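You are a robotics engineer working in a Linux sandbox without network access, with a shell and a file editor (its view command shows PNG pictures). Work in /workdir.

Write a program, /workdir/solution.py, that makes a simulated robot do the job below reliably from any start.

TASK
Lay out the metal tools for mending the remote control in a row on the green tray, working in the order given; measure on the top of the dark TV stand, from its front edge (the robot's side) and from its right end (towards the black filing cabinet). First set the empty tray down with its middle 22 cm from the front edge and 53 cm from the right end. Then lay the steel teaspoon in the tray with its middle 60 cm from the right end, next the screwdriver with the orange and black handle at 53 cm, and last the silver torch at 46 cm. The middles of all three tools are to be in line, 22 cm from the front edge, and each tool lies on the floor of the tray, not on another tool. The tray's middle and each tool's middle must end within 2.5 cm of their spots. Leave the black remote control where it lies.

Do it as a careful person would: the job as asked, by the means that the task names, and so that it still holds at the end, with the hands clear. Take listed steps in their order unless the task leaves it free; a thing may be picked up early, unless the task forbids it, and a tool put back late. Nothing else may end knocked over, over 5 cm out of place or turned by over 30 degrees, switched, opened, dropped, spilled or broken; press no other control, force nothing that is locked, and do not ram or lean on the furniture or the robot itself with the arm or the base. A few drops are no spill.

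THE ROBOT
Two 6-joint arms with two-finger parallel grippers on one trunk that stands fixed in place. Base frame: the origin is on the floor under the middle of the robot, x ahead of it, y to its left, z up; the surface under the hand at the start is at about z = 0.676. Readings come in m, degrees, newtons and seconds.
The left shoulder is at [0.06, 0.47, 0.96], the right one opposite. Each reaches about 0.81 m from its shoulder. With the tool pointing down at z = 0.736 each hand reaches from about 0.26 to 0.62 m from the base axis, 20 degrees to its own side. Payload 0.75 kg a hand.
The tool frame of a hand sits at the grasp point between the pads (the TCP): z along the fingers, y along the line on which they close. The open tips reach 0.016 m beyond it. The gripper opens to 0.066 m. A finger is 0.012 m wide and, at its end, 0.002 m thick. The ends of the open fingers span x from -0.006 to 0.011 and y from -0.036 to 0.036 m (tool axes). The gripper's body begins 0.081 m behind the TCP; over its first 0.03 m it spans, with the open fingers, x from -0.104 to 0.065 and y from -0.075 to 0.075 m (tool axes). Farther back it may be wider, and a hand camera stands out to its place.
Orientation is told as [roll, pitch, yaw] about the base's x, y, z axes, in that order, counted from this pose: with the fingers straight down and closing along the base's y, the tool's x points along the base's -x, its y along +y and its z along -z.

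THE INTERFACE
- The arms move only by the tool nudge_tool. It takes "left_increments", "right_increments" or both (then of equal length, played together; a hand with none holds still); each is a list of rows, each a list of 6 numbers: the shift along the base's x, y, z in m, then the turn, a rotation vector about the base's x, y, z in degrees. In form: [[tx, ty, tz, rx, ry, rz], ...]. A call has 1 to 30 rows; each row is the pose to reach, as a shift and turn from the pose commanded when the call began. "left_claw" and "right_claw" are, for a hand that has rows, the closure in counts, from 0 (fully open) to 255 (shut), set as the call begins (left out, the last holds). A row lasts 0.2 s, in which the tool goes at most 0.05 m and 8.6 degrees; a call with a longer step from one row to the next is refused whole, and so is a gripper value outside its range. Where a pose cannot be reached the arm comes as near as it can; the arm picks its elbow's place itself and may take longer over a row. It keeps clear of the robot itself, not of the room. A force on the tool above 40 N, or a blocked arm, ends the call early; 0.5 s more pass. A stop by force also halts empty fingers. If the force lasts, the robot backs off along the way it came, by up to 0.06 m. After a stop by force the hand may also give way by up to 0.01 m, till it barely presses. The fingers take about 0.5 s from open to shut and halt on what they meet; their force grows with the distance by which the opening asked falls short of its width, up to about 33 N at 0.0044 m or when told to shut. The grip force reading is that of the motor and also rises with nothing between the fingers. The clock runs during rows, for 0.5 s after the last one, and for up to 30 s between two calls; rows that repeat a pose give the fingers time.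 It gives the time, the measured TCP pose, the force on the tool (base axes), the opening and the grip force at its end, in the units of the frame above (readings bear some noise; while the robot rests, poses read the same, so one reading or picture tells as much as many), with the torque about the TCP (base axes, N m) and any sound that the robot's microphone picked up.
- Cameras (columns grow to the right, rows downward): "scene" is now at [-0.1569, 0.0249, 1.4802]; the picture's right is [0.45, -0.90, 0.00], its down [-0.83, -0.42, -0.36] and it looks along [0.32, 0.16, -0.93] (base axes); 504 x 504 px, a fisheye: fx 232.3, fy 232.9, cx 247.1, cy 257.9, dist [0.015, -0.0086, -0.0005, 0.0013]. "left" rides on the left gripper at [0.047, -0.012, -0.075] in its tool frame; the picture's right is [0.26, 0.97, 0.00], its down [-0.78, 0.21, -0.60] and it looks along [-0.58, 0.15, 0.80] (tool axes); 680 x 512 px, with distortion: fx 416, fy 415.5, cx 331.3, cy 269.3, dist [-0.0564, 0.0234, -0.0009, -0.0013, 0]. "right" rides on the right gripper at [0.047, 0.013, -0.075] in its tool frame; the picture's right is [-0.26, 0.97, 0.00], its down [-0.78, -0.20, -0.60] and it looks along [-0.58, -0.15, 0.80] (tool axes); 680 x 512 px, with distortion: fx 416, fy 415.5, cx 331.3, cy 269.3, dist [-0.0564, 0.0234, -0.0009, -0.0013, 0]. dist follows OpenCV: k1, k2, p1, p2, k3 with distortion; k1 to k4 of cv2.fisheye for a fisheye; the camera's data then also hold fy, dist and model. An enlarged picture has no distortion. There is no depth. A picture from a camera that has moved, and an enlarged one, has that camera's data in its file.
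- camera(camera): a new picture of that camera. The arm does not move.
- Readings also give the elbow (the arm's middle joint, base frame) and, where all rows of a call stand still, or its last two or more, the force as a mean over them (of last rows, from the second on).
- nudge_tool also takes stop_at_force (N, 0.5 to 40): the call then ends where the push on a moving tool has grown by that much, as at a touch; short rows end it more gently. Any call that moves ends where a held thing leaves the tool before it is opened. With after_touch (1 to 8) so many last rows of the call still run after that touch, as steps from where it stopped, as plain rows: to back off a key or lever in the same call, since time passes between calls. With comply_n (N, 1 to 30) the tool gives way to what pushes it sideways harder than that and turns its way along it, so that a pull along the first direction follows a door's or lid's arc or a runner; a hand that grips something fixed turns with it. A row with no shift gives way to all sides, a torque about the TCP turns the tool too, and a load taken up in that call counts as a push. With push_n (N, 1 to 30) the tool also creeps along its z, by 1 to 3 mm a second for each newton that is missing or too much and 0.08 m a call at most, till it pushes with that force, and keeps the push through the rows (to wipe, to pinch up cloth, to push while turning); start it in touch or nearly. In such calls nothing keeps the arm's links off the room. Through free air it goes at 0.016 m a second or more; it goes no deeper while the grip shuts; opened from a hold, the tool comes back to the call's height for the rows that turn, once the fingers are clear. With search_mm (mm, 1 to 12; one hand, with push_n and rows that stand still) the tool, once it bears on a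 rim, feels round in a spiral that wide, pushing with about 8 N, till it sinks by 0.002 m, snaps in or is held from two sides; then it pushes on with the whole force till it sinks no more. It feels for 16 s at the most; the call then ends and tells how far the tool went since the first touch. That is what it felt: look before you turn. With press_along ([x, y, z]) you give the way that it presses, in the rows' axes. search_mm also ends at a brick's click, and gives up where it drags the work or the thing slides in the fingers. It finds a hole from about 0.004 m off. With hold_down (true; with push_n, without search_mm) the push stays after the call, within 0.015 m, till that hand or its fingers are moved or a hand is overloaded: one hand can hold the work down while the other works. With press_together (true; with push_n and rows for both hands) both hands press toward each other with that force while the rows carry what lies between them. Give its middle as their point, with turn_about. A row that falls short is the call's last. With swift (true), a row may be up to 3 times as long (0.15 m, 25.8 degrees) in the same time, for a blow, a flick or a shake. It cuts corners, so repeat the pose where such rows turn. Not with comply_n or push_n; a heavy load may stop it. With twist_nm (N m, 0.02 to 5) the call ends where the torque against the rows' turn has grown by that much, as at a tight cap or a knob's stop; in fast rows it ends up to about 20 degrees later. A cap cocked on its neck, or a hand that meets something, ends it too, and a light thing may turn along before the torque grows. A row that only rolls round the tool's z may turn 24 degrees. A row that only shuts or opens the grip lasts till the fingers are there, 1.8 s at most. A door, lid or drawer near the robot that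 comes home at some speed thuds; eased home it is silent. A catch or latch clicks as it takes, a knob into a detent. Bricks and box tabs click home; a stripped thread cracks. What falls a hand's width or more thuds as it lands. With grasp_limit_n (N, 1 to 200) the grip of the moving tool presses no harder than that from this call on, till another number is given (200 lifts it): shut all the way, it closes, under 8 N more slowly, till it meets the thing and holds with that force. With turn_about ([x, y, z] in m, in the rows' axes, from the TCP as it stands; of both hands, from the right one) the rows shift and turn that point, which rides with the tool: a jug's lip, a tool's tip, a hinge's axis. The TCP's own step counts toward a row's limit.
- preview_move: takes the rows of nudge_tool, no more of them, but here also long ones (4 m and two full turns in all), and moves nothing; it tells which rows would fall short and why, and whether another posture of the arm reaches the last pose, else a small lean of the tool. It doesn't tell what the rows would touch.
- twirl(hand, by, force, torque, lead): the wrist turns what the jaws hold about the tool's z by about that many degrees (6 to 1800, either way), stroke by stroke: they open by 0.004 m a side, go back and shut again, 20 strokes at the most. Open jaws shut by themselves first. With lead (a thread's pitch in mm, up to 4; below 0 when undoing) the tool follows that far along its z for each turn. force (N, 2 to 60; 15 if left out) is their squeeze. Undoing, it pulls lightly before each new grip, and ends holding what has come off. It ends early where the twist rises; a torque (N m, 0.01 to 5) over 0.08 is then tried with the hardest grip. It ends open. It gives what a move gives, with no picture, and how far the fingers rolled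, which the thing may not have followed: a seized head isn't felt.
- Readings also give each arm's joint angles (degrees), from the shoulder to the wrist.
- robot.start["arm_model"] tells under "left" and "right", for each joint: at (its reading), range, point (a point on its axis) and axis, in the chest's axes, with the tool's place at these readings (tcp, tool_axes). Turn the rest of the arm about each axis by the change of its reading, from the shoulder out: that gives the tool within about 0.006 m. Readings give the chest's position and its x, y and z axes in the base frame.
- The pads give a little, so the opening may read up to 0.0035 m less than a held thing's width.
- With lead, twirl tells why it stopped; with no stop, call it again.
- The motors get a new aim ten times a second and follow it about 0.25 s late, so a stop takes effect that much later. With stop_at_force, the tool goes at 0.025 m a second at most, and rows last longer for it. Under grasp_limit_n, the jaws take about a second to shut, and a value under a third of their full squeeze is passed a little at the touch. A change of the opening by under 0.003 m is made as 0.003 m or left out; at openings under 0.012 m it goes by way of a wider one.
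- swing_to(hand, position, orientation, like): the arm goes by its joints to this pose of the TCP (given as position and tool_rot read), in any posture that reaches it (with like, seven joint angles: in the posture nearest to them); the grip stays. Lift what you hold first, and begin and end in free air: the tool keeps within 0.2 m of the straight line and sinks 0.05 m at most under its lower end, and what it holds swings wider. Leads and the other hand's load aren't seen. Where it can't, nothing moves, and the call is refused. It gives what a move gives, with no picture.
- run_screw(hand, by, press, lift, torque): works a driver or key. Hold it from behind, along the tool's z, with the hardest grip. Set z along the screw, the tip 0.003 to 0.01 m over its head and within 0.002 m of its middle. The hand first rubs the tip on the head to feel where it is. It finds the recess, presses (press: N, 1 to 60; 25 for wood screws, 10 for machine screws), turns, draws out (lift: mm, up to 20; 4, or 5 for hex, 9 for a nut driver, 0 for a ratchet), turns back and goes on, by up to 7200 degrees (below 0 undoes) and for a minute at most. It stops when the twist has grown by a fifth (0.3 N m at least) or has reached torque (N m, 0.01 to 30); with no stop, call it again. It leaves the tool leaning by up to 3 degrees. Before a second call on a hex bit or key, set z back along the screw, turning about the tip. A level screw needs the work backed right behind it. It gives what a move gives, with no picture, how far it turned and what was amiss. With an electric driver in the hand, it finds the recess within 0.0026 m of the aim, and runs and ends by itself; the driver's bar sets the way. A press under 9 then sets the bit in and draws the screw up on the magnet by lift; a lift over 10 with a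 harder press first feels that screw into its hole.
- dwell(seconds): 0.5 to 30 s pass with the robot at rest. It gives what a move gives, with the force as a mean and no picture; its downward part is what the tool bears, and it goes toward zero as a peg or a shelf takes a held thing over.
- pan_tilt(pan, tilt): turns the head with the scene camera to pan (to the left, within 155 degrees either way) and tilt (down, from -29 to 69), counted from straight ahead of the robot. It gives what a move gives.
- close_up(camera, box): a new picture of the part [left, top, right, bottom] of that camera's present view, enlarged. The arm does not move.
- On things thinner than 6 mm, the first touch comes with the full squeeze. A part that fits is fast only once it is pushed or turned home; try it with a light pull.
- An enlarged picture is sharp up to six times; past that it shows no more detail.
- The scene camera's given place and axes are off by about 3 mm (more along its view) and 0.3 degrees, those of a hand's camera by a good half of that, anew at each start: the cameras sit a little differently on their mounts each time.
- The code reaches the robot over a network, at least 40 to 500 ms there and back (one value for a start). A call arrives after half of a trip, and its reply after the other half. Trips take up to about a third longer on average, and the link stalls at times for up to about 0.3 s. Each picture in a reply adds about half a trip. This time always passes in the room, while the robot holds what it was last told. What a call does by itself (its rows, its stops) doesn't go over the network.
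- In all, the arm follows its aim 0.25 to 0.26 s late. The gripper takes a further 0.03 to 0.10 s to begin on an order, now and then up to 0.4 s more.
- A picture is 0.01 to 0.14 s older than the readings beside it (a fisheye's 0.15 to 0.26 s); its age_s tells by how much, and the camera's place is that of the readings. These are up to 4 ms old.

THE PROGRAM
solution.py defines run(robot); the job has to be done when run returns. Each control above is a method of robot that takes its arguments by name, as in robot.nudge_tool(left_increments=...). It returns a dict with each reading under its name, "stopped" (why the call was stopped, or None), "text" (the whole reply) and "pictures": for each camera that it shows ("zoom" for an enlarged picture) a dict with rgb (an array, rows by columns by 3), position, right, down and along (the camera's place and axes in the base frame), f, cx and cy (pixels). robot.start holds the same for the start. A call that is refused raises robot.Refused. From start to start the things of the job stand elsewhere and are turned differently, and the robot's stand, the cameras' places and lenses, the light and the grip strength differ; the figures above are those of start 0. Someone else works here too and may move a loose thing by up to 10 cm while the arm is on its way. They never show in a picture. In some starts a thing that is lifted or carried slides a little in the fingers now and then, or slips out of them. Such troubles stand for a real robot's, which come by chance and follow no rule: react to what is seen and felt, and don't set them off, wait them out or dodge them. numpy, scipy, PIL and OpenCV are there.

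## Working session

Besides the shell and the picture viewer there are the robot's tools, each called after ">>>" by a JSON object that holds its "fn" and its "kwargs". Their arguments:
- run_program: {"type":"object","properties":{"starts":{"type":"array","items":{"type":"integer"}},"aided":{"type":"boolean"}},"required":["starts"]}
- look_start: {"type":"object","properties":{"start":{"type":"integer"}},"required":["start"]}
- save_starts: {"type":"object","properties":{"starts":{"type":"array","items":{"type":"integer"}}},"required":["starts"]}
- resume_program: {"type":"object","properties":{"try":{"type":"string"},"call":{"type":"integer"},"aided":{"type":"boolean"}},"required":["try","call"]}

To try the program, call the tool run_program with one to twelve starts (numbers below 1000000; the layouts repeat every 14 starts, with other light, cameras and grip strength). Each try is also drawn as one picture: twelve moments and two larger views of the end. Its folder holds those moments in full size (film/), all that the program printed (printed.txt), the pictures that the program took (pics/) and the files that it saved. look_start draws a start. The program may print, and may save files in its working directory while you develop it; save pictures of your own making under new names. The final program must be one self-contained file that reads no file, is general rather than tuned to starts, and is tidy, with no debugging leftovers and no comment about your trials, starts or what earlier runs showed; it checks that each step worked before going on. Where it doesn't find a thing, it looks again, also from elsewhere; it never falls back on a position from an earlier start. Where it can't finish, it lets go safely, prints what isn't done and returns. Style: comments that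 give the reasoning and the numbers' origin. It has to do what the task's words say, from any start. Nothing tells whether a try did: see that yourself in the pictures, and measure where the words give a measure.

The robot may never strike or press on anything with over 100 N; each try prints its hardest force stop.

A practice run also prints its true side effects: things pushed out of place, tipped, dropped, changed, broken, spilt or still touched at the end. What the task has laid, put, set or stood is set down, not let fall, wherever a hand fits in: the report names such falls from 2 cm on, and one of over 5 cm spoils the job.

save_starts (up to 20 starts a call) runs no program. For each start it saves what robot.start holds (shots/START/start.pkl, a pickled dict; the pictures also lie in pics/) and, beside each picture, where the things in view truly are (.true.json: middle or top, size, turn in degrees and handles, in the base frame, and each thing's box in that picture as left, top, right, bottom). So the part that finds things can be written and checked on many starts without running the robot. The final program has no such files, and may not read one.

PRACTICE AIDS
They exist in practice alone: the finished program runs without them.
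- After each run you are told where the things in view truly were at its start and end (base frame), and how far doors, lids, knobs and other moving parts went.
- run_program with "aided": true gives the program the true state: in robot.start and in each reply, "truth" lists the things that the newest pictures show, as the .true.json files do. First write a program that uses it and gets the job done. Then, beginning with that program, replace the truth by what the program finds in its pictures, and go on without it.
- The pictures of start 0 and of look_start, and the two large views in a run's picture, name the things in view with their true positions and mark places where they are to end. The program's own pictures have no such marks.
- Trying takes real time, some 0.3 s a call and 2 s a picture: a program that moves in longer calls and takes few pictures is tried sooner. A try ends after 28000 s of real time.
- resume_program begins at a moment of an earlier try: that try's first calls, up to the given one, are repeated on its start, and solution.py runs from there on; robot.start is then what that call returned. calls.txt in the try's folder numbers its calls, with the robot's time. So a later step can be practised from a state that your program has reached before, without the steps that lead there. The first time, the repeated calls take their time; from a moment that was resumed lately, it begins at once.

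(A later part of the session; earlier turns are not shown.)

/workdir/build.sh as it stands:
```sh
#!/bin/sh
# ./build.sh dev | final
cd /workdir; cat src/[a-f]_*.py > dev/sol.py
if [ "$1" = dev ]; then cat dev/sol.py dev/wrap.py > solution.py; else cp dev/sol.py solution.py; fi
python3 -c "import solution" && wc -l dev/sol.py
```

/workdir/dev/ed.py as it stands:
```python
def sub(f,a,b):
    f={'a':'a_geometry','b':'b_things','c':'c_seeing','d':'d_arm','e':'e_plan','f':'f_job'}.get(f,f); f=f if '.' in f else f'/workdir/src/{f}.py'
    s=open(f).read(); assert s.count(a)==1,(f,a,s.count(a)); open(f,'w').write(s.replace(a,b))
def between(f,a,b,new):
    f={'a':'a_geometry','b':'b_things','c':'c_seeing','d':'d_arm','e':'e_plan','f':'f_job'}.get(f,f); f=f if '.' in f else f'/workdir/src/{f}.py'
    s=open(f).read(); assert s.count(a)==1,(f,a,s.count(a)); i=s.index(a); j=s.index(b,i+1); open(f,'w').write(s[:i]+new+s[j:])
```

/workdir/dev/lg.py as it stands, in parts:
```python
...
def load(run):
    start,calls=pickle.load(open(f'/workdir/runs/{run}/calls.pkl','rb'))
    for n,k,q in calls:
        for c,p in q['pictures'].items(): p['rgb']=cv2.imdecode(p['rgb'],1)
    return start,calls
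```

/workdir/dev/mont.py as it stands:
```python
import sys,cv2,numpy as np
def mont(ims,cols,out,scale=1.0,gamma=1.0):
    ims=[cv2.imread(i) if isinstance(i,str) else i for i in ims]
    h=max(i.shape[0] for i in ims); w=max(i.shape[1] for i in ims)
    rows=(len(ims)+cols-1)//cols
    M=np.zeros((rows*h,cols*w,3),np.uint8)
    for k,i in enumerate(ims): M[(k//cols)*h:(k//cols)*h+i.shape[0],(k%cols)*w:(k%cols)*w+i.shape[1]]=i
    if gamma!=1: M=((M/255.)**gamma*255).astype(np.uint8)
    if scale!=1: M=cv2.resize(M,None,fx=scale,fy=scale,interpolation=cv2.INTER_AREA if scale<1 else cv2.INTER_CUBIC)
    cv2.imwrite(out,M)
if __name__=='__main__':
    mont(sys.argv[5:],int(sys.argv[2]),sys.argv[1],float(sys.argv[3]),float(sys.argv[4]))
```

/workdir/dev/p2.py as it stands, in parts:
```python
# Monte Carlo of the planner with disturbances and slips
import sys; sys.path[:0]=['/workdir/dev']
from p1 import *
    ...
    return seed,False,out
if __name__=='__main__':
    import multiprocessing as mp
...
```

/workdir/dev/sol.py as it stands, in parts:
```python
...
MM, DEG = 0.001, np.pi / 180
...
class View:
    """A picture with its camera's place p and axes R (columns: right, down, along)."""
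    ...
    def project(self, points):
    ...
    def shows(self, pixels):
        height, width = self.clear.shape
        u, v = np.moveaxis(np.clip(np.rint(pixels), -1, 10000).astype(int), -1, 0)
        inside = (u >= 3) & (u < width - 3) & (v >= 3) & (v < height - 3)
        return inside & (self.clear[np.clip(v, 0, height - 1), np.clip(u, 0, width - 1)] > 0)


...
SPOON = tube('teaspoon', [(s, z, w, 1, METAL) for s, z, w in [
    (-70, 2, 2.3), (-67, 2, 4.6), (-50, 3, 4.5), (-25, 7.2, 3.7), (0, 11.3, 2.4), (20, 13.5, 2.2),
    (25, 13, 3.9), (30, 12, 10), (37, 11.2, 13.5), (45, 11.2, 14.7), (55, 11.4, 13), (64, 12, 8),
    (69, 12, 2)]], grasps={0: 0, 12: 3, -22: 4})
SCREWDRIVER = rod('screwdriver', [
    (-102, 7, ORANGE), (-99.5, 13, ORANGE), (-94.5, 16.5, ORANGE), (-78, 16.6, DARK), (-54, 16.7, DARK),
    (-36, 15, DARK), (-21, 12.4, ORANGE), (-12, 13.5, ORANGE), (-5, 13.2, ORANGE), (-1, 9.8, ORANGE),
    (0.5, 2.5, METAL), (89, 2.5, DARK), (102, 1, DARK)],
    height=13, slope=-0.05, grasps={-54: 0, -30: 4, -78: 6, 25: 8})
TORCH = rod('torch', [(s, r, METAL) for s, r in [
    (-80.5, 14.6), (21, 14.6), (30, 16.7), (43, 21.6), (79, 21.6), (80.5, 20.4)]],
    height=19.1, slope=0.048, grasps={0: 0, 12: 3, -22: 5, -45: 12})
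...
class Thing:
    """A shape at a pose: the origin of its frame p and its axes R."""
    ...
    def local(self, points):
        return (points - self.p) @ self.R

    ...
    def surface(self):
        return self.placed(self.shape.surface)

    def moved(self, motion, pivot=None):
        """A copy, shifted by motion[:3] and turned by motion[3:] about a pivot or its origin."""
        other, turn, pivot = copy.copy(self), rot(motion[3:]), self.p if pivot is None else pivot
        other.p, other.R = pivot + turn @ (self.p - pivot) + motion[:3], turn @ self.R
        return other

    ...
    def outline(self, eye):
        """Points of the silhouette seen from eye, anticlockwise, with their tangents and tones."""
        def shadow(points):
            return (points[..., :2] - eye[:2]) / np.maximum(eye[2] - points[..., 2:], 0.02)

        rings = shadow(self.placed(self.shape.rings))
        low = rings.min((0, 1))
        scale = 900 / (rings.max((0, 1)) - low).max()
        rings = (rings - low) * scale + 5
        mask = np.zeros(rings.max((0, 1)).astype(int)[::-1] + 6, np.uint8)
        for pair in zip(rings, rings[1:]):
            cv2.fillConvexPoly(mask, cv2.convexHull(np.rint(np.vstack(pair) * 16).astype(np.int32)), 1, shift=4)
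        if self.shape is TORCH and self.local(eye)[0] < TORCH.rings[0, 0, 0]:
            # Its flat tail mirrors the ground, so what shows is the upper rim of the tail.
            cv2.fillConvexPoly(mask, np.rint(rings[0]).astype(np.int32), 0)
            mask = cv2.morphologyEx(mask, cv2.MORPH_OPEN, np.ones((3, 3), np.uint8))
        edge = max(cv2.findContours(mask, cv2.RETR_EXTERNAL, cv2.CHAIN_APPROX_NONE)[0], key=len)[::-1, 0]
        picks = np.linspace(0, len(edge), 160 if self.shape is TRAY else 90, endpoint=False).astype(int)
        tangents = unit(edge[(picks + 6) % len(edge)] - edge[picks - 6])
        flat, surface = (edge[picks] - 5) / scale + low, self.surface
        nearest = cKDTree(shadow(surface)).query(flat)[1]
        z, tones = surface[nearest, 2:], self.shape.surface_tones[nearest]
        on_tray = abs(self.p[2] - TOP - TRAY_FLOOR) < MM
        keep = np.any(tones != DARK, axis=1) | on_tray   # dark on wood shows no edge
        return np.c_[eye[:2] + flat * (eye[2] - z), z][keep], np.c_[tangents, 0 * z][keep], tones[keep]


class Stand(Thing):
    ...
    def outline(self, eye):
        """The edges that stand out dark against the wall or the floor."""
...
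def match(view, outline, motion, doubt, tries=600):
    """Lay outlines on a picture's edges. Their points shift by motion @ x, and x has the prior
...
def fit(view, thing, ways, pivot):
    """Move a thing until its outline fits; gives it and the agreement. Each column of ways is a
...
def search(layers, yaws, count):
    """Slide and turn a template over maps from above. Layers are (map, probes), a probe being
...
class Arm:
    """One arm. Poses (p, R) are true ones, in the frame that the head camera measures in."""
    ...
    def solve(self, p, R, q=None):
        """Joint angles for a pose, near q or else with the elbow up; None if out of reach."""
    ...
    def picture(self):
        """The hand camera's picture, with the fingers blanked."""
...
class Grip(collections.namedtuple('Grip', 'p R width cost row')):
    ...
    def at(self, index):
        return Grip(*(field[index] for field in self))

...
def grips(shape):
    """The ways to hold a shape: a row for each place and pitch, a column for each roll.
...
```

```bash
cd /workdir && grep -v -E '  move|  cal' runs/017_start7/dev.txt | cut -c1-260 | tail -62
```

```text
[225   365]   sight [ 442.2 -239.9] 6.6 pitch 0 was [ 443.4 -239. ] truth [ 443. -230.  695.] 3.0 72
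[227   368]   sight [ 442.2 -240.4] 6.6 pitch 0 was [ 442.2 -239.9] truth [ 443. -230.  695.] 3.0 72
[228   370]   grip 57.2 -> 57.0 0.0
[231   372]   sight [ 443.1 -240.6] 6.5 pitch 0 was [ 442.2 -240.4] truth [ 443. -230.  695.] 3.0 72
[233   374]   sight [ 443.5 -240.3] 6.5 pitch 0 was [ 443.1 -240.6] truth [ 443. -230.  695.] 3.0 72
[235   378]   grip 0.0 -> 27.2 29.6
[237   380]   held 57 agree 0.35 slide [-2.6 -2.1  1.9] [0.1 3.  1.1] seen [ 436. -243.  742.] 7.4 truth [ 441. -231.  745.] 3.0 91
[245   398]   held 58 agree 0.36 slide [-2.6 -1.8  2. ] [0.1 3.  0.9] seen [ 440. -243.  764.] 7.6 truth [ 445. -232.  765.] 3.0 92
[254   411]   grip 45.2 -> 45.1 0.1
[258   419] >> the tray is not where it was seen
[261   419] SURVEY 59 7.5s goal [421  44] tray [389 157] 173 e[ 1 -5] | scre [388 161] -9 e[-1 -6] | torc [ 451 -233] 7 e[ 1 -9] TILT108 z0.693 | teas [391 224] 176 e[-2 -6] | remo [ 418 -335] -5 e[-2 -1]
[261   419] PLAN r:tray c8 g7-p-20 r0,0 ->0.421,0.044,180 0.1s unsettled ['torc']
[261   419] >> right hand: tray to x 0.421, y 0.044
[262   429]   grip 66.0 -> 66.0 0.1
[264   432]   sight [388.6 156. ] 173.4 pitch 0 was [388.7 156.6] truth [388. 162. 696.] -7.0 0
[266   434]   sight [388.4 155.9] 173.4 pitch 0 was [388.6 156. ] truth [388. 162. 696.] -7.0 0
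[267   436]   grip 31.0 -> 30.9 0.1
[269   437]   sight [388.4 156.1] 173.4 pitch 0 was [388.4 155.9] truth [388. 162. 696.] -7.0 0
[271   439]   sight [388.3 156.1] 173.4 pitch 0 was [388.4 156.1] truth [388. 162. 696.] -7.0 0
[273   443]   grip 0.0 -> 2.6 29.8
[280   452]   grip 19.0 -> 18.5 0.1
[287   460] SURVEY 64 9.0s goal [421  44] tray [423  47] -179 e[ 1 -5] | scre [421  51] -1 e[-1 -6] | torc [ 451 -233] 7 e[ 1 -9] TILT108 z0.693 | teas [417 116] -179 e[-1 -5] TILT18 z0.687 | remo [ 418 -335] -5 e[-2 -1]
[287   460] PLAN l:teas c0 g0-p-10 r0,0 ->0.422,0.114,-179 1.1s unsettled ['teas', 'scre', 'torc']
[287   460] >> left hand: teaspoon to x 0.422, y 0.114
[288   472]   grip 66.0 -> 66.0 0.1
[290   476]   sight [417.7 116.7] -179.1 pitch 0 was [417.  116.1] truth [418. 121. 687.] -177.0 18
[292   477]   sight [418. 117.] -179.3 pitch 0 was [417.7 116.7] truth [418. 121. 687.] -177.0 18
[293   480]   grip 32.8 -> 33.0 0.1
[295   481]   sight [417.7 117. ] -179.3 pitch 0 was [418. 117.] truth [418. 121. 687.] -177.0 18
[297   483]   sight [417.7 116.9] -179.1 pitch 0 was [417.7 117. ] truth [418. 121. 687.] -177.0 18
[299   487]   grip 0.0 -> 4.8 30.2
[301   489]   held 69 agree 0.68 slide [-2.2  0.2 -1.2] [0.1 4.6 0.3] seen [417. 121. 738.] -178.1 truth [416. 126. 749.] -176.0 18
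[304   490]   held 70 agree 0.69 slide [-2.2  0.2 -1.2] [0.1 4.6 0.3] seen [423. 114. 743.] -179.1 truth [421. 120. 754.] -177.0 18
[312   500]   grip 20.8 -> 20.7 0.0
[319   508] SURVEY 71 7.8s goal [421  44] tray [423  47] 1 e[ 1 -5] | scre [421  51] -1 e[-1 -6] | torc [ 450 -232] 7 e[ 0 -8] TILT108 z0.693 | teas [418 109] -175 e[-2 -6] TILT13 z0.687 | remo [ 418 -335] -5 e[-2 -1]
[319   508] PLAN l:scre c2 g0+p-20 r0,0 ->0.422,0.044,1 0.8s unsettled ['scre', 'torc']
[319   508] >> left hand: screwdriver to x 0.422, y 0.044
[320   518]   grip 66.0 -> 66.0 0.2
[322   522]   sight [421.6  51.4] -1.4 pitch 0 was [420.9  51.2] truth [422.  57. 695.] -1.0 0
[324   523]   sight [421.9  51.4] -1.4 pitch 0 was [421.6  51.4] truth [422.  57. 695.] -1.0 0
[325   525]   grip 55.9 -> 55.9 0.0
[327   527]   sight [422.   51.6] -1.6 pitch 0 was [421.9  51.4] truth [422.  57. 695.] -1.0 0
[329   529]   sight [422.5  51.8] -1.6 pitch 0 was [422.   51.6] truth [422.  57. 695.] -1.0 0
[331   532]   grip 0.0 -> 32.6 29.7
[333   534]   held 76 agree 0.74 slide [-0.6  3.   0.2] [-0.   1.   1.2] seen [422.  52. 743.] -0.8 truth [422.  57. 758.] 0.0 2
[336   536]   held 77 agree 0.71 slide [-0.2  2.9  0.1] [-0.1  0.3  1.2] seen [422.  48. 744.] 1.9 truth [422.  53. 759.] 3.0 2
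[344   546]   grip 49.4 -> 49.5 0.0
[351   554] SURVEY 78 5.7s goal [421  44] tray [424  45] 1 e[ 1 -6] | scre [421  44] 1 e[-1 -6] | torc [ 451 -232] 7 e[ 1 -8] TILT108 z0.693 | teas [419 108] -175 e[-2 -6] TILT13 z0.687 | remo [ 418 -338] 0 e[-2 -4]
[351   554] PLAN r:torc c2 g0+p-10 r0,10 ->0.423,-0.026,1 0.4s unsettled ['torc']
[351   554] >> right hand: torch to x 0.423, y -0.026
[352   562]   grip 66.0 -> 66.0 0.1
[354   565]   sight [ 451.  -232.9] 7.6 pitch 0 was [ 450.5 -232.5] truth [ 450. -224.  693.] 5.0 108
[356   566]   sight [ 451.5 -233.1] 7.5 pitch 0 was [ 451.  -232.9] truth [ 450. -224.  693.] 5.0 108
[357   569]   grip 57.2 -> 57.0 0.1
[359   570]   sight [ 452.2 -233.3] 7.4 pitch 0 was [ 451.5 -233.1] truth [ 450. -224.  693.] 5.0 108
[361   572]   sight [ 452.7 -233.3] 7.4 pitch 0 was [ 452.2 -233.3] truth [ 450. -224.  693.] 5.0 108
[363   576]   grip 0.0 -> 26.9 30.2
[365   578]   held 83 agree 0.66 slide [ 0.  -1.5  0.1] [-0.1 -0.4  0.4] seen [ 453. -235.  742.] 7.8 truth [ 450. -224.  760.] 5.0 108
[368   581]   held 84 agree 0.73 slide [-0.9 -1.4 -0.1] [-0.  -0.7 -0.4] seen [420. -28. 744.] 0.1 truth [418. -17. 763.] -3.0 98
[376   592]   grip 45.2 -> 44.9 0.0
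[383   600] SURVEY 85 4.8s goal [421  44] tray [424  45] 1 e[ 1 -5] | scre [421  44] 1 e[-1 -6] | torc [424 -19] 1 e[ 2 -8] TILT108 z0.697 | teas [419 107] -175 e[-2 -6] TILT13 z0.687 | remo [ 418 -338] 0 e[-2 -4]
[383   600] >> Done: tray 3 mm off, teaspoon 7 mm off, screwdriver 1 mm off, torch 7 mm off.
```

```bash
cd /workdir && grep -h ' held ' runs/01[457]_*/dev.txt | sed -E 's/.*agree ([0-9.]+) slide \[([^]]*)\] \[([^]]*)\].*/\1 \2 \3/' | python3 -c "
import sys,numpy as np
a=np.array([[float(x) for x in l.split()] for l in sys.stdin])
np.set_printoptions(precision=1,suppress=True,linewidth=200)
print(len(a)); print('agree',np.percentile(a[:,0],[0,2,5,10,50])*100)
a=a[a[:,0]>.4]
for i,n in enumerate('sx sy sz rx ry rz'.split()): print(n,np.percentile(a[:,i+1],[0,2,10,50,90,98,100]))
"
```

```text
Traceback (most recent call last):
  File "<string>", line 3, in <module>
    a=np.array([[float(x) for x in l.split()] for l in sys.stdin])
                 ~~~~~^^^
ValueError: could not convert string to float: '[105'
```

```bash
cd /workdir && awk '/^\[23[3-9]|^\[24|^\[25[0-8]/' runs/017_start7/dev.txt | cut -c1-220; sed -n '234,256p' runs/017_start7/calls.txt | cut -c1-160; python3 - <<'E'
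import pickle,numpy as np
s,c=pickle.load(open('/workdir/runs/017_start7/calls.pkl','rb'))
for i in range(233,255):
    n,k,q=c[i]; T={t['name']:t for t in q.get('truth',[])}
    print(i,n,round(q.get('t',0),1),q.get('right_position'),q.get('right_opening'),[(m[:5],T[m]['centre'],T[m].get('tilt')) for m in ('torch','tent peg tray') if m in T],q.get('sound'))
E
```

```text
[233   374]   cal 56 dp [-0.1 -0.1  0. ] {'torc': 0.77}
[233   374]   sight [ 443.5 -240.3] 6.5 pitch 0 was [ 443.1 -240.6] truth [ 443. -230.  695.] 3.0 72
[234   376]   move r [ 449 -240   24] miss [2.  0.2 0.4] F [4.8, 2.0, 3.3] op 57.0
[235   378]   grip 0.0 -> 27.2 29.6
[236   380]   move r [ 446 -240   88] miss [ 2.1 -0.2  0.4] F [12.8, 5.5, -10.1] op 28.1
[237   380]   held 57 agree 0.35 slide [-2.6 -2.1  1.9] [0.1 3.  1.1] seen [ 436. -243.  742.] 7.4 truth [ 441. -231.  745.] 3.0 91
[238   382]   move r [ 446 -240  113] miss [0.6 0.8 2.6] F [0.0, 1.3, -11.2] op 28.1
[240   389]   move r [417 -26 118] miss [-3.6 -0.9 -6.7] F [7.9, 13.8, -8.4] op 28.1
[242   390]   move r [420 -25 124] miss [ 0.3 -0.5 -0.4] F [2.4, 3.6, -10.6] op 28.1
[244   398]   move r [ 449 -240  114] miss [1.  0.7 4.5] F [21.2, 10.8, -9.8] op 28.1
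[245   398]   held 58 agree 0.36 slide [-2.6 -1.8  2. ] [0.1 3.  0.9] seen [ 440. -243.  764.] 7.6 truth [ 445. -232.  765.] 3.0 92
[246   399]   move r [ 449 -240  114] miss [2.2 0.3 2.1] F [2.1, 1.3, -11.0] op 28.1
[247   400]   move r [ 449 -240  114] miss [-1.4 -0.4 -0.6] F [14.9, 8.8, -10.3] op 28.1
[248   403]   move r [ 449 -240   50] miss [-0.7 -0.4 -5.1] F [-15.3, -8.0, 7.8] op 28.1
[249   404]   move r [ 449 -240   50] miss [-1.5 -0.6 -1.4] F [-17.1, -7.5, 7.6] op 28.1
[250   405]   move r [ 449 -240   43] miss [-1.8 -0.5 -2. ] F [-6.0, -2.7, 7.3] op 28.1
[251   407]   move r [ 449 -240   36] miss [-0.7  0.2 -1.9] F [-12.7, -6.6, 9.9] op 28.1
[252   408]   move r [ 449 -240   29] miss [-2.5 -0.8 -6.5] F [-17.4, -9.4, 13.8] op 28.1
[253   409]   move r [ 451 -239   35] miss [-1.  -0.7 -0.1] F [-18.1, -8.6, 6.3] op 28.1
[254   411]   grip 45.2 -> 45.1 0.1
[255   413]   move r [ 466 -237   75] miss [-1.  -0.8 -2.6] F [-1.1, 0.2, -9.2] op 45.1
[256   415]   move r [ 495 -233  155] miss [1.1 2.9 0.8] F [-20.6, -10.7, 1.1] op 45.1
[257   418]   move r [ 260 -440  374] miss [-0.6 -1.4 -7. ] F [10.5, 4.1, 3.5] op 45.1
[258   419] >> the tray is not where it was seen
234 376.1 s nudge_tool
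235 377.7 s nudge_tool
236 380.1 s nudge_tool
237 380.2 s camera
238 381.7 s nudge_tool
239 386.3 s nudge_tool
240 389.2 s nudge_tool
241 389.3 s close_up
242 390.4 s nudge_tool
243 395.0 s nudge_tool
244 397.9 s nudge_tool
245 398.0 s camera
246 399.2 s nudge_tool
247 400.1 s nudge_tool
248 402.7 s nudge_tool
249 403.9 s nudge_tool
250 405.2 s nudge_tool
251 406.6 s nudge_tool
252 408.0 s nudge_tool
253 408.9 s nudge_tool
254 411.4 s nudge_tool
255 413.3 s nudge_tool
256 414.9 s nudge_tool
233 nudge_tool 376.1 [0.448, -0.235, 0.695] 0.057 [('torch', [0.443, -0.23, 0.695], 72), ('tent ', [0.422, 0.047, 0.696], 0)] None
234 nudge_tool 377.7 [0.447, -0.2353, 0.6944] 0.0272 [('torch', [0.442, -0.231, 0.695], 72), ('tent ', [0.422, 0.047, 0.696], 0)] None
235 nudge_tool 380.1 [0.4451, -0.2352, 0.759] 0.0281 [('torch', [0.441, -0.231, 0.745], 91), ('tent ', [0.422, 0.047, 0.696], 0)] None
236 camera 0 None None [('torch', [0.441, -0.231, 0.745], 91), ('tent ', [0.422, 0.047, 0.696], 0)] None
237 nudge_tool 381.7 [0.4467, -0.2363, 0.7819] 0.0281 [('torch', [0.442, -0.232, 0.768], 91), ('tent ', [0.422, 0.047, 0.696], 0)] None
238 nudge_tool 386.3 [0.4292, -0.0983, 0.7894] 0.0281 [('torch', [0.428, -0.101, 0.775], 98), ('tent ', [0.4, 0.127, 0.696], 0)] None
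239 nudge_tool 389.2 [0.4219, -0.0209, 0.7955] 0.0281 [('torch', [0.424, -0.02, 0.782], 103), ('tent ', [0.388, 0.162, 0.696], 0)] None
240 close_up 0 None None [('torch', [0.424, -0.02, 0.782], 103), ('tent ', [0.388, 0.162, 0.696], 0)] None
241 nudge_tool 390.4 [0.4216, -0.0204, 0.7959] 0.0281 [('torch', [0.424, -0.02, 0.782], 103), ('tent ', [0.388, 0.162, 0.696], 0)] None
242 nudge_tool 395.0 [0.438, -0.1593, 0.7887] 0.0281 [('torch', [0.434, -0.161, 0.772], 96), ('tent ', [0.388, 0.162, 0.696], 0)] None
243 nudge_tool 397.9 [0.4493, -0.2357, 0.7809] 0.0281 [('torch', [0.445, -0.232, 0.765], 92), ('tent ', [0.388, 0.162, 0.696], 0)] None
244 camera 0 None None [('torch', [0.445, -0.232, 0.765], 92), ('tent ', [0.388, 0.162, 0.696], 0)] None
245 nudge_tool 399.2 [0.4481, -0.2353, 0.7833] 0.0281 [('torch', [0.444, -0.231, 0.767], 92), ('tent ', [0.388, 0.162, 0.696], 0)] None
246 nudge_tool 400.1 [0.4517, -0.2346, 0.786] 0.0281 [('torch', [0.448, -0.23, 0.77], 92), ('tent ', [0.388, 0.162, 0.696], 0)] None
247 nudge_tool 402.7 [0.4508, -0.2345, 0.7265] 0.0281 [('torch', [0.448, -0.23, 0.713], 90), ('tent ', [0.388, 0.162, 0.696], 0)] None
248 nudge_tool 403.9 [0.4516, -0.2343, 0.7228] 0.0281 [('torch', [0.449, -0.23, 0.71], 90), ('tent ', [0.388, 0.162, 0.696], 0)] None
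249 nudge_tool 405.2 [0.4519, -0.2344, 0.7164] 0.0281 [('torch', [0.45, -0.23, 0.704], 90), ('tent ', [0.388, 0.162, 0.696], 0)] None
250 nudge_tool 406.6 [0.4507, -0.2351, 0.7093] 0.0281 [('torch', [0.449, -0.231, 0.697], 91), ('tent ', [0.388, 0.162, 0.696], 0)] None
251 nudge_tool 408.0 [0.4525, -0.2341, 0.7069] 0.0281 [('torch', [0.45, -0.23, 0.695], 90), ('tent ', [0.388, 0.162, 0.696], 0)] None
252 nudge_tool 408.9 [0.4535, -0.2334, 0.707] 0.0281 [('torch', [0.451, -0.229, 0.695], 90), ('tent ', [0.388, 0.162, 0.696], 0)] None
253 nudge_tool 411.4 [0.4533, -0.2335, 0.7073] 0.0451 [('torch', [0.45, -0.224, 0.693], 108), ('tent ', [0.388, 0.162, 0.696], 0)] None
254 nudge_tool 413.3 [0.4687, -0.2312, 0.7492] 0.0451 [('torch', [0.45, -0.224, 0.693], 108), ('tent ', [0.388, 0.162, 0.696], 0)] None
```

```bash
cd /workdir && ls runs/017_start7/ runs/017_start7/pics | grep -v '^v0' | grep -E '23[0-9]|24[0-9]|film' ; python3 dev/mont.py tmp/m.jpg 3 0.8 0.7 runs/017_start7/v057_held.jpg runs/017_start7/v058_held.jpg runs/017_start7/pics/240_zoom.png runs/017_start7/v083_held.jpg 2>&1 | tail -1
```

```text
film
film.png
230_zoom.json
230_zoom.png
231_zoom.json
231_zoom.png
235_right.json
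235_right.png
237_right.json
237_right.png
240_right.json
240_right.png
242_right.json
242_right.png
AttributeError: 'NoneType' object has no attribute 'shape'
```

```bash
cd /workdir && ls runs/017_start7/pics | grep png | sed -n '70,100p' | tr '\n' ' '; python3 dev/mont.py tmp/m.jpg 2 0.9 0.7 runs/017_start7/v057_held.jpg runs/017_start7/v058_held.jpg runs/017_start7/v083_held.jpg runs/017_start7/v056_right.jpg 2>&1 | tail -1
```

```text
235_right.png 237_right.png 240_right.png 242_right.png 252_zoom.png 253_zoom.png 254_zoom.png 258_right.png 260_right.png 264_right.png 266_right.png 270_right.png 275_zoom.png 279_right.png 294_zoom.png 295_zoom.png 296_zoom.png 300_right.png 302_right.png 305_right.png 307_right.png 322_zoom.png 323_zoom.png 324_zoom.png 327_left.png 330_left.png 333_left.png 335_left.png 339_left.png 341_zoom.png 342_left.png 
```

View /workdir/tmp/m.jpg

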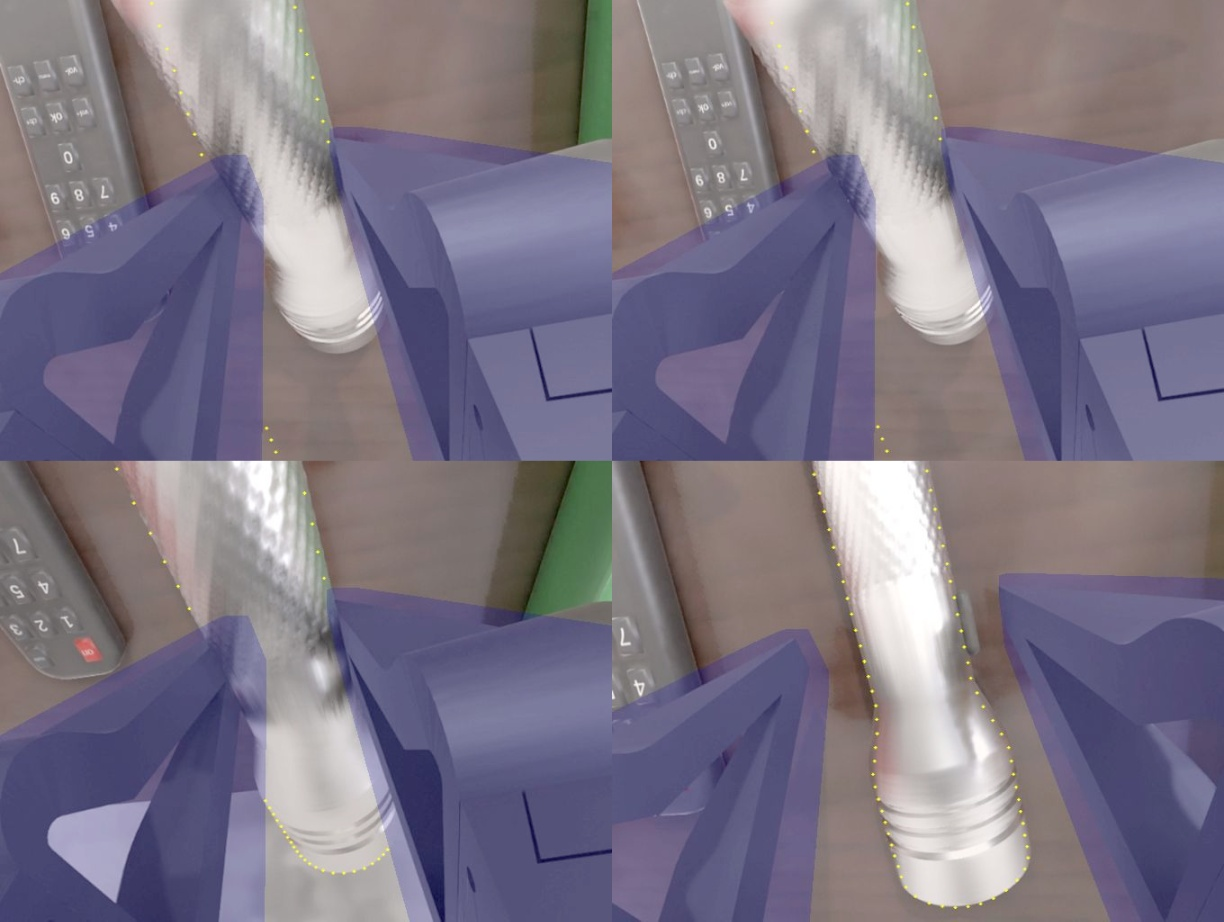

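```bash
cd /workdir && cat > dev/st3.py <<'E'
import sys,glob,re,numpy as np,collections
rows=[]
for f in sorted(sum([glob.glob(f'/workdir/runs/{r}_*/dev.txt') for r in sys.argv[1:]],[])):
    plan=None; op=None
    for l in open(f):
        if 'PLAN' in l and ':' in l: plan=re.search(r'PLAN (\S+) c\S+ g(\d+)(\S+) (\S+)',l).groups(); k=0
        m=re.search(r' op ([0-9.]+)',l)
        if m: op=float(m[1])
        m=re.search(r'held (\d+) agree ([0-9.]+) slide \[([^]]*)\] \[([^]]*)\]',l)
        if m:
            rows.append((plan[0][2:],int(plan[1]),plan[2],plan[3],float(m[2]),np.array(m[3].split(),float),np.array(m[4].split(),float),op,f.split('/')[-2],m[1],k)); k+=1
by=collections.defaultdict(list)
for r in rows:
    if r[7]>0.7: by[r[0],r[1]].append(r)
np.set_printoptions(precision=2,suppress=True,linewidth=200)
for key in sorted(by):
    a=by[key]; print(key,len(a),'agree',np.percentile([r[4] for r in a],[0,10,50]),'ry',np.percentile([r[6][1] for r in a],[0,10,50,90,100]).round(0),'sz',np.percentile([r[5][2] for r in a],[0,50,100]).round(0))
for r in rows:
    if r[7]>0.7 and (r[4]<0.52 or abs(r[6][1])>11): print(r)
E
python3 dev/st3.py 014 015 016 017 | cut -c1-220
```

```text
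('scre', 0) 93 agree [0.32 0.45 0.68] ry [-2. -0.  0.  2.  5.] sz [-6. -1.  3.]
('scre', 1) 2 agree [0.44 0.47 0.58] ry [1. 1. 1. 1. 1.] sz [-0. -0.  0.]
('scre', 5) 2 agree [0.34 0.38 0.56] ry [-0. -0. -0. -0. -0.] sz [-0. -0.  0.]
('teas', 0) 114 agree [0.43 0.66 0.86] ry [-5. -1.  0.  4.  7.] sz [-2. -0.  2.]
('teas', 1) 1 agree [0.76 0.76 0.76] ry [0. 0. 0. 0. 0.] sz [0. 0. 0.]
('teas', 4) 1 agree [0.98 0.98 0.98] ry [-0. -0. -0. -0. -0.] sz [1. 1. 1.]
('torc', 0) 64 agree [0.26 0.47 0.69] ry [-5. -2. -0.  2.  5.] sz [-4. -0.  3.]
('torc', 1) 3 agree [0.6  0.61 0.64] ry [-1. -1. -1.  2.  3.] sz [-2. -1. -1.]
('teas', 0, '+p-20', 'r10,-10', 0.51, array([ 0.7, -1.3, -1.3]), array([-0.4, -2.8,  0.4]), 1.6, '014_start11', '17', 0)
('teas', 0, '+p-20', 'r10,-10', 0.5, array([-1.5,  0.8, -0.4]), array([ 0.1,  0.2, -0.2]), 1.6, '014_start11', '18', 1)
('torc', 0, '+p-20', 'r-10,10', 0.45, array([-4. , -1.3, -2.5]), array([-0.1,  1. ,  0.2]), 28.1, '014_start3', '36', 0)
('scre', 5, '+p-30', 'r20,0', 0.34, array([ 0. ,  0.5, -0.1]), array([ 0.3, -0.3, -0.7]), 29.2, '014_start6', '11', 0)
('scre', 0, '+p-20', 'r10,10', 0.42, array([ 0.9, -0.6, -1.4]), array([ 0. ,  0.1, -0.2]), 28.9, '014_start6', '40', 1)
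('scre', 0, '+p-30', 'r-10,0', 0.46, array([-2.3,  0.8,  1.6]), array([ 0.2, -0.5, -0.6]), 28.9, '014_start6', '46', 0)
('scre', 0, '+p-30', 'r-10,0', 0.32, array([-2.4,  0.7,  1.2]), array([ 0.2, -0.2, -0.4]), 28.9, '014_start6', '47', 1)
('scre', 0, '+p-30', 'r10,10', 0.42, array([ 0.5,  1.8, -1.8]), array([-0.1,  0.8,  0.8]), 33.2, '015_start0', '27', 0)
('torc', 0, '+p0', 'r0,0', 0.47, array([ 1. , -0.4, -1.2]), array([-0. ,  0.3,  0.8]), 26.7, '015_start0', '42', 1)
('torc', 0, '+p-30', 'r0,-10', 0.49, array([-4. , -0.3, -2.3]), array([-0.4,  2.3,  0.8]), 29.1, '015_start0', '49', 1)
('scre', 0, '+p-20', 'r0,10', 0.5, array([ 1.3,  0.8, -0.3]), array([ 0.1, -0.4, -0.1]), 32.7, '015_start1', '29', 0)
('scre', 0, '+p-20', 'r0,0', 0.45, array([ 0.2,  0.4, -1.4]), array([ 0.2,  0.3, -0.5]), 32.6, '015_start10', '8', 0)
('torc', 0, '+p10', 'r0,0', 0.43, array([ 2.4,  0.8, -2.1]), array([ 0. , -0.9,  0.1]), 27.0, '015_start10', '51', 1)
('torc', 0, '+p-20', 'r0,10', 0.51, array([ 0.2, -0.3, -0.5]), array([-0.1, -0.4,  0.5]), 29.4, '015_start12', '36', 0)
('scre', 0, '+p-20', 'r10,10', 0.45, array([ 0.2,  0.9, -0.9]), array([ 0.3,  0.3, -0.8]), 33.4, '015_start13', '31', 0)
('scre', 0, '+p-30', 'r0,0', 0.39, array([ 0.3, -2.7, -0.5]), array([ 0.1, -0.2, -1.2]), 32.8, '015_start20', '8', 0)
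('scre', 1, '+p-30', 'r0,20', 0.44, array([ 1.2,  0.9, -0.1]), array([-0.4,  0.6,  1.5]), 32.1, '015_start20', '37', 1)
('teas', 0, '-p-20', 'r0,0', 0.43, array([-1.5, -1.1,  0.5]), array([-0.3, -0.3, -0.8]), 4.8, '015_start21', '32', 1)
('scre', 0, '+p-20', 'r0,0', 0.44, array([ 0.1,  1. , -2.5]), array([-0. ,  1.6,  0.4]), 32.4, '015_start4', '8', 0)
('scre', 0, '+p-20', 'r0,0', 0.45, array([ 0.6, -0.8, -0.5]), array([ 0.1,  0.5, -0.7]), 32.4, '015_start4', '9', 1)
('scre', 0, '+p-20', 'r0,10', 0.47, array([-0.6, -0.3, -1.5]), array([ 0. ,  0.8, -0.2]), 32.5, '015_start4', '46', 0)
('torc', 0, '+p-10', 'r0,10', 0.51, array([-1. , -0.1, -0.4]), array([ 0. ,  0.5, -0.2]), 29.0, '015_start4', '53', 0)
('scre', 0, '+p-20', 'r0,10', 0.5, array([ 2.3, -0.1, -0.2]), array([ 0.2,  0.6, -0.9]), 32.3, '015_start8', '29', 0)
('torc', 0, '+p-20', 'r0,10', 0.49, array([-0.9,  0.1, -1.1]), array([-0. , -0.4,  0. ]), 29.2, '015_start8', '36', 0)
('scre', 0, '+p-20', 'r0,-10', 0.48, array([ 0.2,  0. , -1.7]), array([ 0.1, -0.1, -0.5]), 32.3, '017_start0', '22', 0)
('torc', 0, '+p-30', 'r0,-10', 0.33, array([-1.6, -0. , -0.6]), array([-0.2,  0.9,  0.7]), 26.7, '017_start0', '61', 0)
('torc', 0, '+p-30', 'r0,-10', 0.26, array([-1.4, -0.7, -0.4]), array([-0.3,  1.4,  0.6]), 26.7, '017_start0', '62', 1)
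('scre', 0, '+p-20', 'r0,0', 0.48, array([ 0.7,  0.5, -1.1]), array([ 0.2,  0.1, -0.5]), 32.6, '017_start10', '8', 0)
('torc', 0, '+p-10', 'r0,10', 0.49, array([-0.4, -0.1, -1.3]), array([ 0. , -1.1,  0. ]), 29.0, '017_start4', '58', 0)
('torc', 0, '+p20', 'r0,-10', 0.35, array([-2.6, -2.1,  1.9]), array([0.1, 3. , 1.1]), 28.1, '017_start7', '57', 0)
('torc', 0, '+p20', 'r0,-10', 0.36, array([-2.6, -1.8,  2. ]), array([0.1, 3. , 0.9]), 28.1, '017_start7', '58', 1)
('scre', 0, '+p-20', 'r0,10', 0.44, array([ 1.1, -0.2, -1.1]), array([ 0.2,  0.3, -1. ]), 32.6, '017_start8', '29', 0)
('torc', 0, '+p-20', 'r0,10', 0.47, array([-1. ,  0.2, -1. ]), array([ 0.1, -0.7, -0.3]), 29.2, '017_start8', '36', 0)
('scre', 0, '+p-30', 'r-10,10', 0.45, array([ 0.5,  0.5, -2.6]), array([-0.3,  1.5,  1.3]), 31.3, '017_start9', '71', 1)
```

```bash
cd /workdir && cat > dev/h1.py <<'E'
# offline: swivel hypotheses on recorded in-hand pictures
import sys,glob,re,pickle; sys.path[:0]=['/workdir/dev']
from sol import *
SH={'teas':SPOON,'scre':SCREWDRIVER,'torc':TORCH}
def cases(pats):
    for f in sorted(sum([glob.glob(f'/workdir/runs/{r}*/dev.txt') for r in pats],[])):
        start,calls=pickle.load(open(f.replace('dev.txt','calls.pkl'),'rb')); op=0
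        for l in open(f):
            if 'PLAN' in l and ':' in l: plan=re.search(r'PLAN (\w):(\w+) c\S+ g(\d+)([+-])p(\S+) r(\S+),(\S+)',l).groups(); k=0
            m=re.search(r' op ([0-9.]+)',l)
            if m: op=float(m[1])
            m=re.match(r'\[ *(\d+) .*held (\d+) agree ([0-9.]+)',l)
            if m and op>.7:
                side={'l':'left','r':'right'}[plan[0]]; sh=SH[plan[1]]
                row=int(plan[2])*18+9*(plan[3]=='-')+(int(plan[4])+40)//10; G=grips(sh)
                want=int(plan[5+min(k,1)]); col=int(np.argmin(np.abs(np.arcsin(G.R[row,:,2,1])/DEG-want))); k+=1
                yield f.split('/')[-2],m[2],start,calls[int(m[1])-1][2],side,sh,G.at((row,col)),op,float(m[3])
def setup(c):
    name,n,start,rep,side,sh,grip,op,ag=c
    class Rb:
        def camera(s,camera):
            p=dict(rep['pictures'][camera]); p['rgb']=cv2.imdecode(p['rgb'],1); return {'pictures':{camera:p}}
    Rb.start=start; arm=Arm(Rb(),side); arm.opening=op*MM
    v=View(Rb().camera(side)['pictures'][side]); R=v.R@arm.mount[1].T; p=v.p-R@arm.mount[0]; arm.q=arm.solve(p,R)
    return arm
def one(c):
    name,n,start,rep,side,sh,grip,op,ag=c; arm=setup(c)
    view,(p,R)=arm.picture(),arm.pose
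    meant=Thing(sh,p,0); meant.R=R@grip.R.T; meant.p=p-meant.R@grip.p
    ways=np.kron(np.eye(2),R)*[6*MM,1.5*MM,4*MM,1*DEG,6*DEG,1.5*DEG]
    out=[]
    for s in (0,-20,20,-40,40,-60,60):
        t,a=fit(view,meant.moved(np.r_[0,0,0,s*DEG*R[:,1]],p),ways,p)
        out.append((s,a,(meant.surface[:,2].min()-t.surface[:,2].min())/MM,np.nansum(~np.isnan(np.where(view.shows(view.project(t.outline(view.p)[0])),1,np.nan)))))
    return name,n,sh.name,ag,out
if __name__=='__main__':
    import multiprocessing as mp
    cs=list(cases(sys.argv[1:]))
    for c in cs: globals().setdefault('CS',[]).append(c)
    def f(i): return one(CS[i])
    res=mp.Pool(2).map(f,range(len(CS))); pickle.dump(res,open('/workdir/tmp/h1.pkl','wb'))
    for name,n,sh,ag,out in res:
        b=max(out[1:],key=lambda o:o[1] if abs(o[2])>10 else -1)
        if b[1]>out[0][1]+.0: print(name,n,sh[:4],ag,' '.join(f'{s}:{a:.2f}/{h:.0f}/{k}' for s,a,h,k in out))
E
export OMP_NUM_THREADS=1; time python3 dev/h1.py 014 015 017 2>&1 | cut -c1-200 | tail -50
```

```text
multiprocessing.pool.RemoteTraceback: 
"""
Traceback (most recent call last):
  File "/workdir/dev/h1.py", line 40, in f
    def f(i): return one(CS[i])
                     ~~~^^^^^^^
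  File "/workdir/dev/h1.py", line 33, in one
    t,a=fit(view,meant.moved(np.r_[0,0,0,s*DEG*R[:,1]],p),ways,p)
        ~~~^^^^^^^^^^^^^^^^^^^^^^^^^^^^^^^^^^^^^^^^^^^^^^^^^^^^^^
  File "/workdir/dev/sol.py", line 317, in fit
    outline = thing.outline(view.p)
  File "/workdir/dev/sol.py", line 212, in outline
    edge = max(cv2.findContours(mask, cv2.RETR_EXTERNAL, cv2.CHAIN_APPROX_NONE)[0], key=len)[::-1, 0]
           ~~~^^^^^^^^^^^^^^^^^^^^^^^^^^^^^^^^^^^^^^^^^^^^^^^^^^^^^^^^^^^^^^^^^^^^^^^^^^^^^^
ValueError: max() iterable argument is empty
"""

The above exception was the direct cause of the following exception:

Traceback (most recent call last):
  File "/workdir/dev/h1.py", line 41, in <module>
    res=mp.Pool(2).map(f,range(len(CS))); pickle.dump(res,open('/workdir/tmp/h1.pkl','wb'))
ValueError: max() iterable argument is empty
real	0m42.222s
user	1m12.442s
sys	0m1.372s
```

```bash
cd /workdir && python3 - <<'E'
import sys; sys.path.insert(0,'dev')
from ed import *
sub('b',"""        if self.shape is TORCH and self.local(eye)[0] < TORCH.rings[0, 0, 0]:
            # Its flat tail mirrors the ground, so what shows is the upper rim of the tail.
            cv2.fillConvexPoly(mask, np.rint(rings[0]).astype(np.int32), 0)
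            mask = cv2.morphologyEx(mask, cv2.MORPH_OPEN, np.ones((3, 3), np.uint8))
""","""        if self.shape is TORCH and self.local(eye)[0] < TORCH.rings[0, 0, 0]:
            # Its flat tail mirrors the ground, so what shows is the upper rim of the tail.
            rest = cv2.fillConvexPoly(mask.copy(), np.rint(rings[0]).astype(np.int32), 0)
            rest = cv2.morphologyEx(rest, cv2.MORPH_OPEN, np.ones((3, 3), np.uint8))
            mask = rest if rest.any() else mask
""")
E
./build.sh dev; export OMP_NUM_THREADS=1; time python3 dev/h1.py 014 015 017 2>&1 | cut -c1-200 | tail -50
```

```text
1337 dev/sol.py
015_start20 23 teas 0.81 0:0.77/-2/19 -20:0.80/12/14 20:0.63/23/26 -40:0.00/36/10 40:0.55/39/33 -60:0.00/49/6 60:0.19/51/73
015_start20 37 scre 0.44 0:0.46/0/51 -20:0.03/8/72 20:0.56/34/53 -40:0.30/12/30 40:0.67/74/44 -60:0.24/18/27 60:0.27/109/34
015_start20 44 torc 0.64 0:0.66/3/38 -20:0.26/24/44 20:0.71/10/31 -40:0.16/48/40 40:0.39/47/41 -60:0.24/53/20 60:0.25/52/24
015_start21 32 teas 0.43 0:0.45/0/20 -20:0.73/15/12 20:0.42/25/30 -40:0.00/31/8 40:0.16/37/62 -60:0.00/45/7 60:0.28/55/85
015_start4 8 scre 0.44 0:0.46/5/52 -20:0.09/7/60 20:0.40/38/47 -40:0.05/17/65 40:0.54/72/42 -60:0.05/23/45 60:0.24/114/36
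015_start4 9 scre 0.45 0:0.46/1/52 -20:0.06/9/57 20:0.38/24/48 -40:0.04/18/61 40:0.47/81/36 -60:0.05/25/44 60:0.33/117/41
015_start4 15 teas 0.76 0:0.72/-0/20 -20:0.78/15/16 20:0.64/21/23 -40:0.30/38/13 40:0.57/37/26 -60:0.00/52/11 60:0.22/50/63
015_start4 53 torc 0.51 0:0.53/1/38 -20:0.14/17/32 20:0.62/13/32 -40:0.00/43/9 40:0.40/41/20 -60:0.00/56/6 60:0.42/51/35
015_start8 15 teas 0.67 0:0.67/-1/19 -20:0.73/19/15 20:0.62/21/21 -40:0.77/35/12 40:0.39/39/29 -60:0.00/52/12 60:0.41/52/65
015_start8 29 scre 0.5 0:0.41/-0/55 -20:0.03/11/71 20:0.43/-1/54 -40:0.02/19/44 40:0.63/76/33 -60:0.03/24/29 60:0.26/105/44
015_start8 30 scre 0.61 0:0.54/0/55 -20:0.25/13/55 20:0.42/1/53 -40:0.29/19/34 40:0.60/55/39 -60:0.27/23/31 60:0.25/102/38
017_start0 22 scre 0.48 0:0.47/2/53 -20:0.04/10/70 20:0.44/2/53 -40:0.02/19/53 40:0.54/65/42 -60:0.02/24/36 60:0.23/111/30
017_start0 42 torc 0.78 0:0.79/4/31 -20:0.81/13/31 20:0.57/7/29 -40:0.00/48/4 40:0.38/37/21 -60:0.00/60/5 60:0.41/51/40
017_start0 61 torc 0.33 0:0.32/2/32 -20:0.07/5/47 20:0.57/22/25 -40:0.05/28/42 40:0.43/44/32 -60:0.19/41/28 60:0.33/49/30
017_start0 62 torc 0.26 0:0.32/3/35 -20:0.04/12/41 20:0.55/22/27 -40:0.04/34/41 40:0.31/44/35 -60:0.00/49/13 60:0.19/54/32
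017_start1 39 teas 0.79 0:0.76/-1/19 -20:0.68/22/21 20:0.82/14/19 -40:0.52/43/14 40:0.80/30/19 -60:0.00/59/3 60:0.52/43/18
017_start10 8 scre 0.48 0:0.48/1/52 -20:0.09/9/59 20:0.36/19/45 -40:0.01/19/52 40:0.57/67/43 -60:0.04/23/37 60:0.26/119/35
017_start10 26 teas 0.81 0:0.78/2/21 -20:0.68/9/20 20:0.82/20/21 -40:0.34/29/22 40:0.71/36/22 -60:0.00/50/7 60:0.31/49/48
017_start10 32 teas 0.62 0:0.55/-1/20 -20:0.68/9/14 20:0.61/25/33 -40:0.00/27/9 40:0.38/39/62 -60:0.00/40/6 60:0.29/50/79
017_start10 33 teas 0.55 0:0.56/1/21 -20:0.70/14/14 20:0.52/28/35 -40:0.00/31/7 40:0.35/39/60 -60:0.00/44/7 60:0.31/53/87
017_start10 79 torc 0.54 0:0.53/1/42 -20:0.16/33/42 20:0.57/28/28 -40:0.15/47/41 40:0.52/40/34 -60:0.00/55/16 60:0.22/53/25
017_start10 80 torc 0.53 0:0.51/0/42 -20:0.17/28/38 20:0.65/31/27 -40:0.25/49/43 40:0.48/40/35 -60:0.21/55/19 60:0.26/52/25
017_start3 15 teas 0.68 0:0.69/0/20 -20:0.77/14/16 20:0.66/21/23 -40:0.78/29/13 40:0.48/39/29 -60:0.00/46/11 60:0.24/50/63
017_start3 21 teas 0.64 0:0.65/-0/20 -20:0.74/13/15 20:0.55/22/26 -40:0.00/31/11 40:0.41/37/33 -60:0.00/46/6 60:0.37/49/63
017_start3 57 scre 0.65 0:0.62/2/47 -20:0.30/12/48 20:0.64/43/41 -40:0.22/15/23 40:0.37/80/44 -60:0.18/21/23 60:0.22/122/30
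017_start3 58 scre 0.53 0:0.54/1/45 -20:0.02/9/64 20:0.59/40/39 -40:0.28/15/29 40:0.82/80/42 -60:0.25/20/19 60:0.09/114/24
017_start4 24 teas 0.7 0:0.72/-0/20 -20:0.80/16/16 20:0.61/21/23 -40:0.31/38/12 40:0.43/38/29 -60:0.00/53/13 60:0.27/51/65
017_start4 30 teas 0.71 0:0.70/-2/20 -20:0.73/16/14 20:0.56/22/24 -40:0.00/38/9 40:0.40/39/34 -60:0.00/50/7 60:0.16/48/59
017_start4 58 torc 0.49 0:0.49/1/35 -20:0.20/11/41 20:0.53/15/31 -40:0.00/43/10 40:0.35/46/35 -60:0.00/56/6 60:0.31/58/53
017_start5 26 teas 0.92 0:0.94/-1/19 -20:0.96/-20/19 20:0.79/14/20 -40:0.89/-19/16 40:0.53/24/48 -60:0.58/4/14 60:0.38/25/90
017_start5 39 teas 0.71 0:0.69/2/22 -20:0.71/22/19 20:0.66/21/22 -40:0.60/37/23 40:0.55/38/23 -60:0.00/58/6 60:0.29/48/28
017_start5 46 teas 0.67 0:0.66/3/19 -20:0.69/24/19 20:0.63/21/22 -40:0.63/34/22 40:0.49/38/22 -60:0.00/59/5 60:0.35/48/28
017_start5 47 teas 0.66 0:0.68/3/19 -20:0.73/28/19 20:0.61/21/22 -40:0.63/36/21 40:0.50/38/23 -60:0.00/59/5 60:0.34/48/29
017_start5 54 teas 0.85 0:0.85/1/18 -20:0.60/19/14 20:0.93/21/19 -40:0.00/46/12 40:0.81/36/21 -60:0.00/56/5 60:0.15/50/57
017_start5 55 teas 0.86 0:0.86/1/18 -20:0.64/18/15 20:0.96/20/20 -40:0.00/43/14 40:0.86/35/21 -60:0.00/55/5 60:0.21/53/58
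017_start5 61 teas 0.84 0:0.80/-0/20 -20:0.91/12/14 20:0.42/23/32 -40:0.00/31/7 40:0.20/39/66 -60:0.00/46/7 60:0.20/55/90
017_start5 62 teas 0.66 0:0.72/-2/21 -20:0.86/12/14 20:0.40/23/32 -40:0.00/31/9 40:0.29/38/62 -60:0.00/44/6 60:0.28/54/90
017_start7 22 teas 0.7 0:0.64/1/18 -20:0.78/14/14 20:0.51/22/25 -40:0.00/41/9 40:0.44/40/34 -60:0.31/53/22 60:0.20/54/45
017_start7 33 teas 0.66 0:0.62/-1/19 -20:0.78/13/14 20:0.46/21/25 -40:0.00/37/10 40:0.44/40/34 -60:0.00/49/14 60:0.24/55/68
017_start7 57 torc 0.35 0:0.05/1/19 -20:0.00/27/11 20:0.20/25/25 -40:0.00/47/8 40:0.52/45/19 -60:0.00/60/6 60:0.36/50/15
017_start7 58 torc 0.36 0:0.11/-1/16 -20:0.20/26/12 20:0.21/26/24 -40:0.00/47/8 40:0.55/47/17 -60:0.00/61/6 60:0.39/51/17
017_start8 15 teas 0.66 0:0.63/-1/18 -20:0.75/19/15 20:0.60/21/22 -40:0.71/36/13 40:0.38/39/30 -60:0.00/51/12 60:0.48/51/63
017_start8 29 scre 0.44 0:0.42/1/52 -20:0.04/11/58 20:0.35/14/47 -40:0.02/21/44 40:0.47/68/35 -60:0.01/23/29 60:0.27/107/43
017_start9 25 teas 0.72 0:0.68/3/21 -20:0.60/13/15 20:0.72/20/24 -40:0.53/29/11 40:0.52/39/30 -60:0.00/46/6 60:0.28/50/36
017_start9 43 teas 0.96 0:0.96/-1/20 -20:0.96/-21/17 20:0.85/15/20 -40:0.87/-10/15 40:0.29/27/48 -60:0.68/9/13 60:0.30/28/90
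017_start9 63 teas 0.77 0:0.73/-1/18 -20:0.77/14/14 20:0.75/25/32 -40:0.00/32/7 40:0.34/50/75 -60:0.00/46/7 60:0.34/52/88
017_start9 64 teas 0.79 0:0.77/0/18 -20:0.81/16/14 20:0.57/25/29 -40:0.00/33/6 40:0.35/55/90 -60:0.00/47/6 60:0.27/57/90
017_start9 70 scre 0.63 0:0.59/1/47 -20:0.12/14/55 20:0.67/33/44 -40:0.14/18/22 40:0.33/91/40 -60:0.28/24/17 60:0.24/115/26
017_start9 71 scre 0.45 0:0.41/2/49 -20:0.07/11/64 20:0.63/25/45 -40:0.11/18/24 40:0.65/70/43 -60:0.35/22/20 60:0.24/112/32
017_start9 83 torc 0.72 0:0.72/1/30 -20:0.72/10/26 20:0.61/12/28 -40:0.63/36/17 40:0.21/41/15 -60:0.43/54/16 60:0.00/50/10
real	0m48.503s
user	1m32.686s
sys	0m0.744s
```

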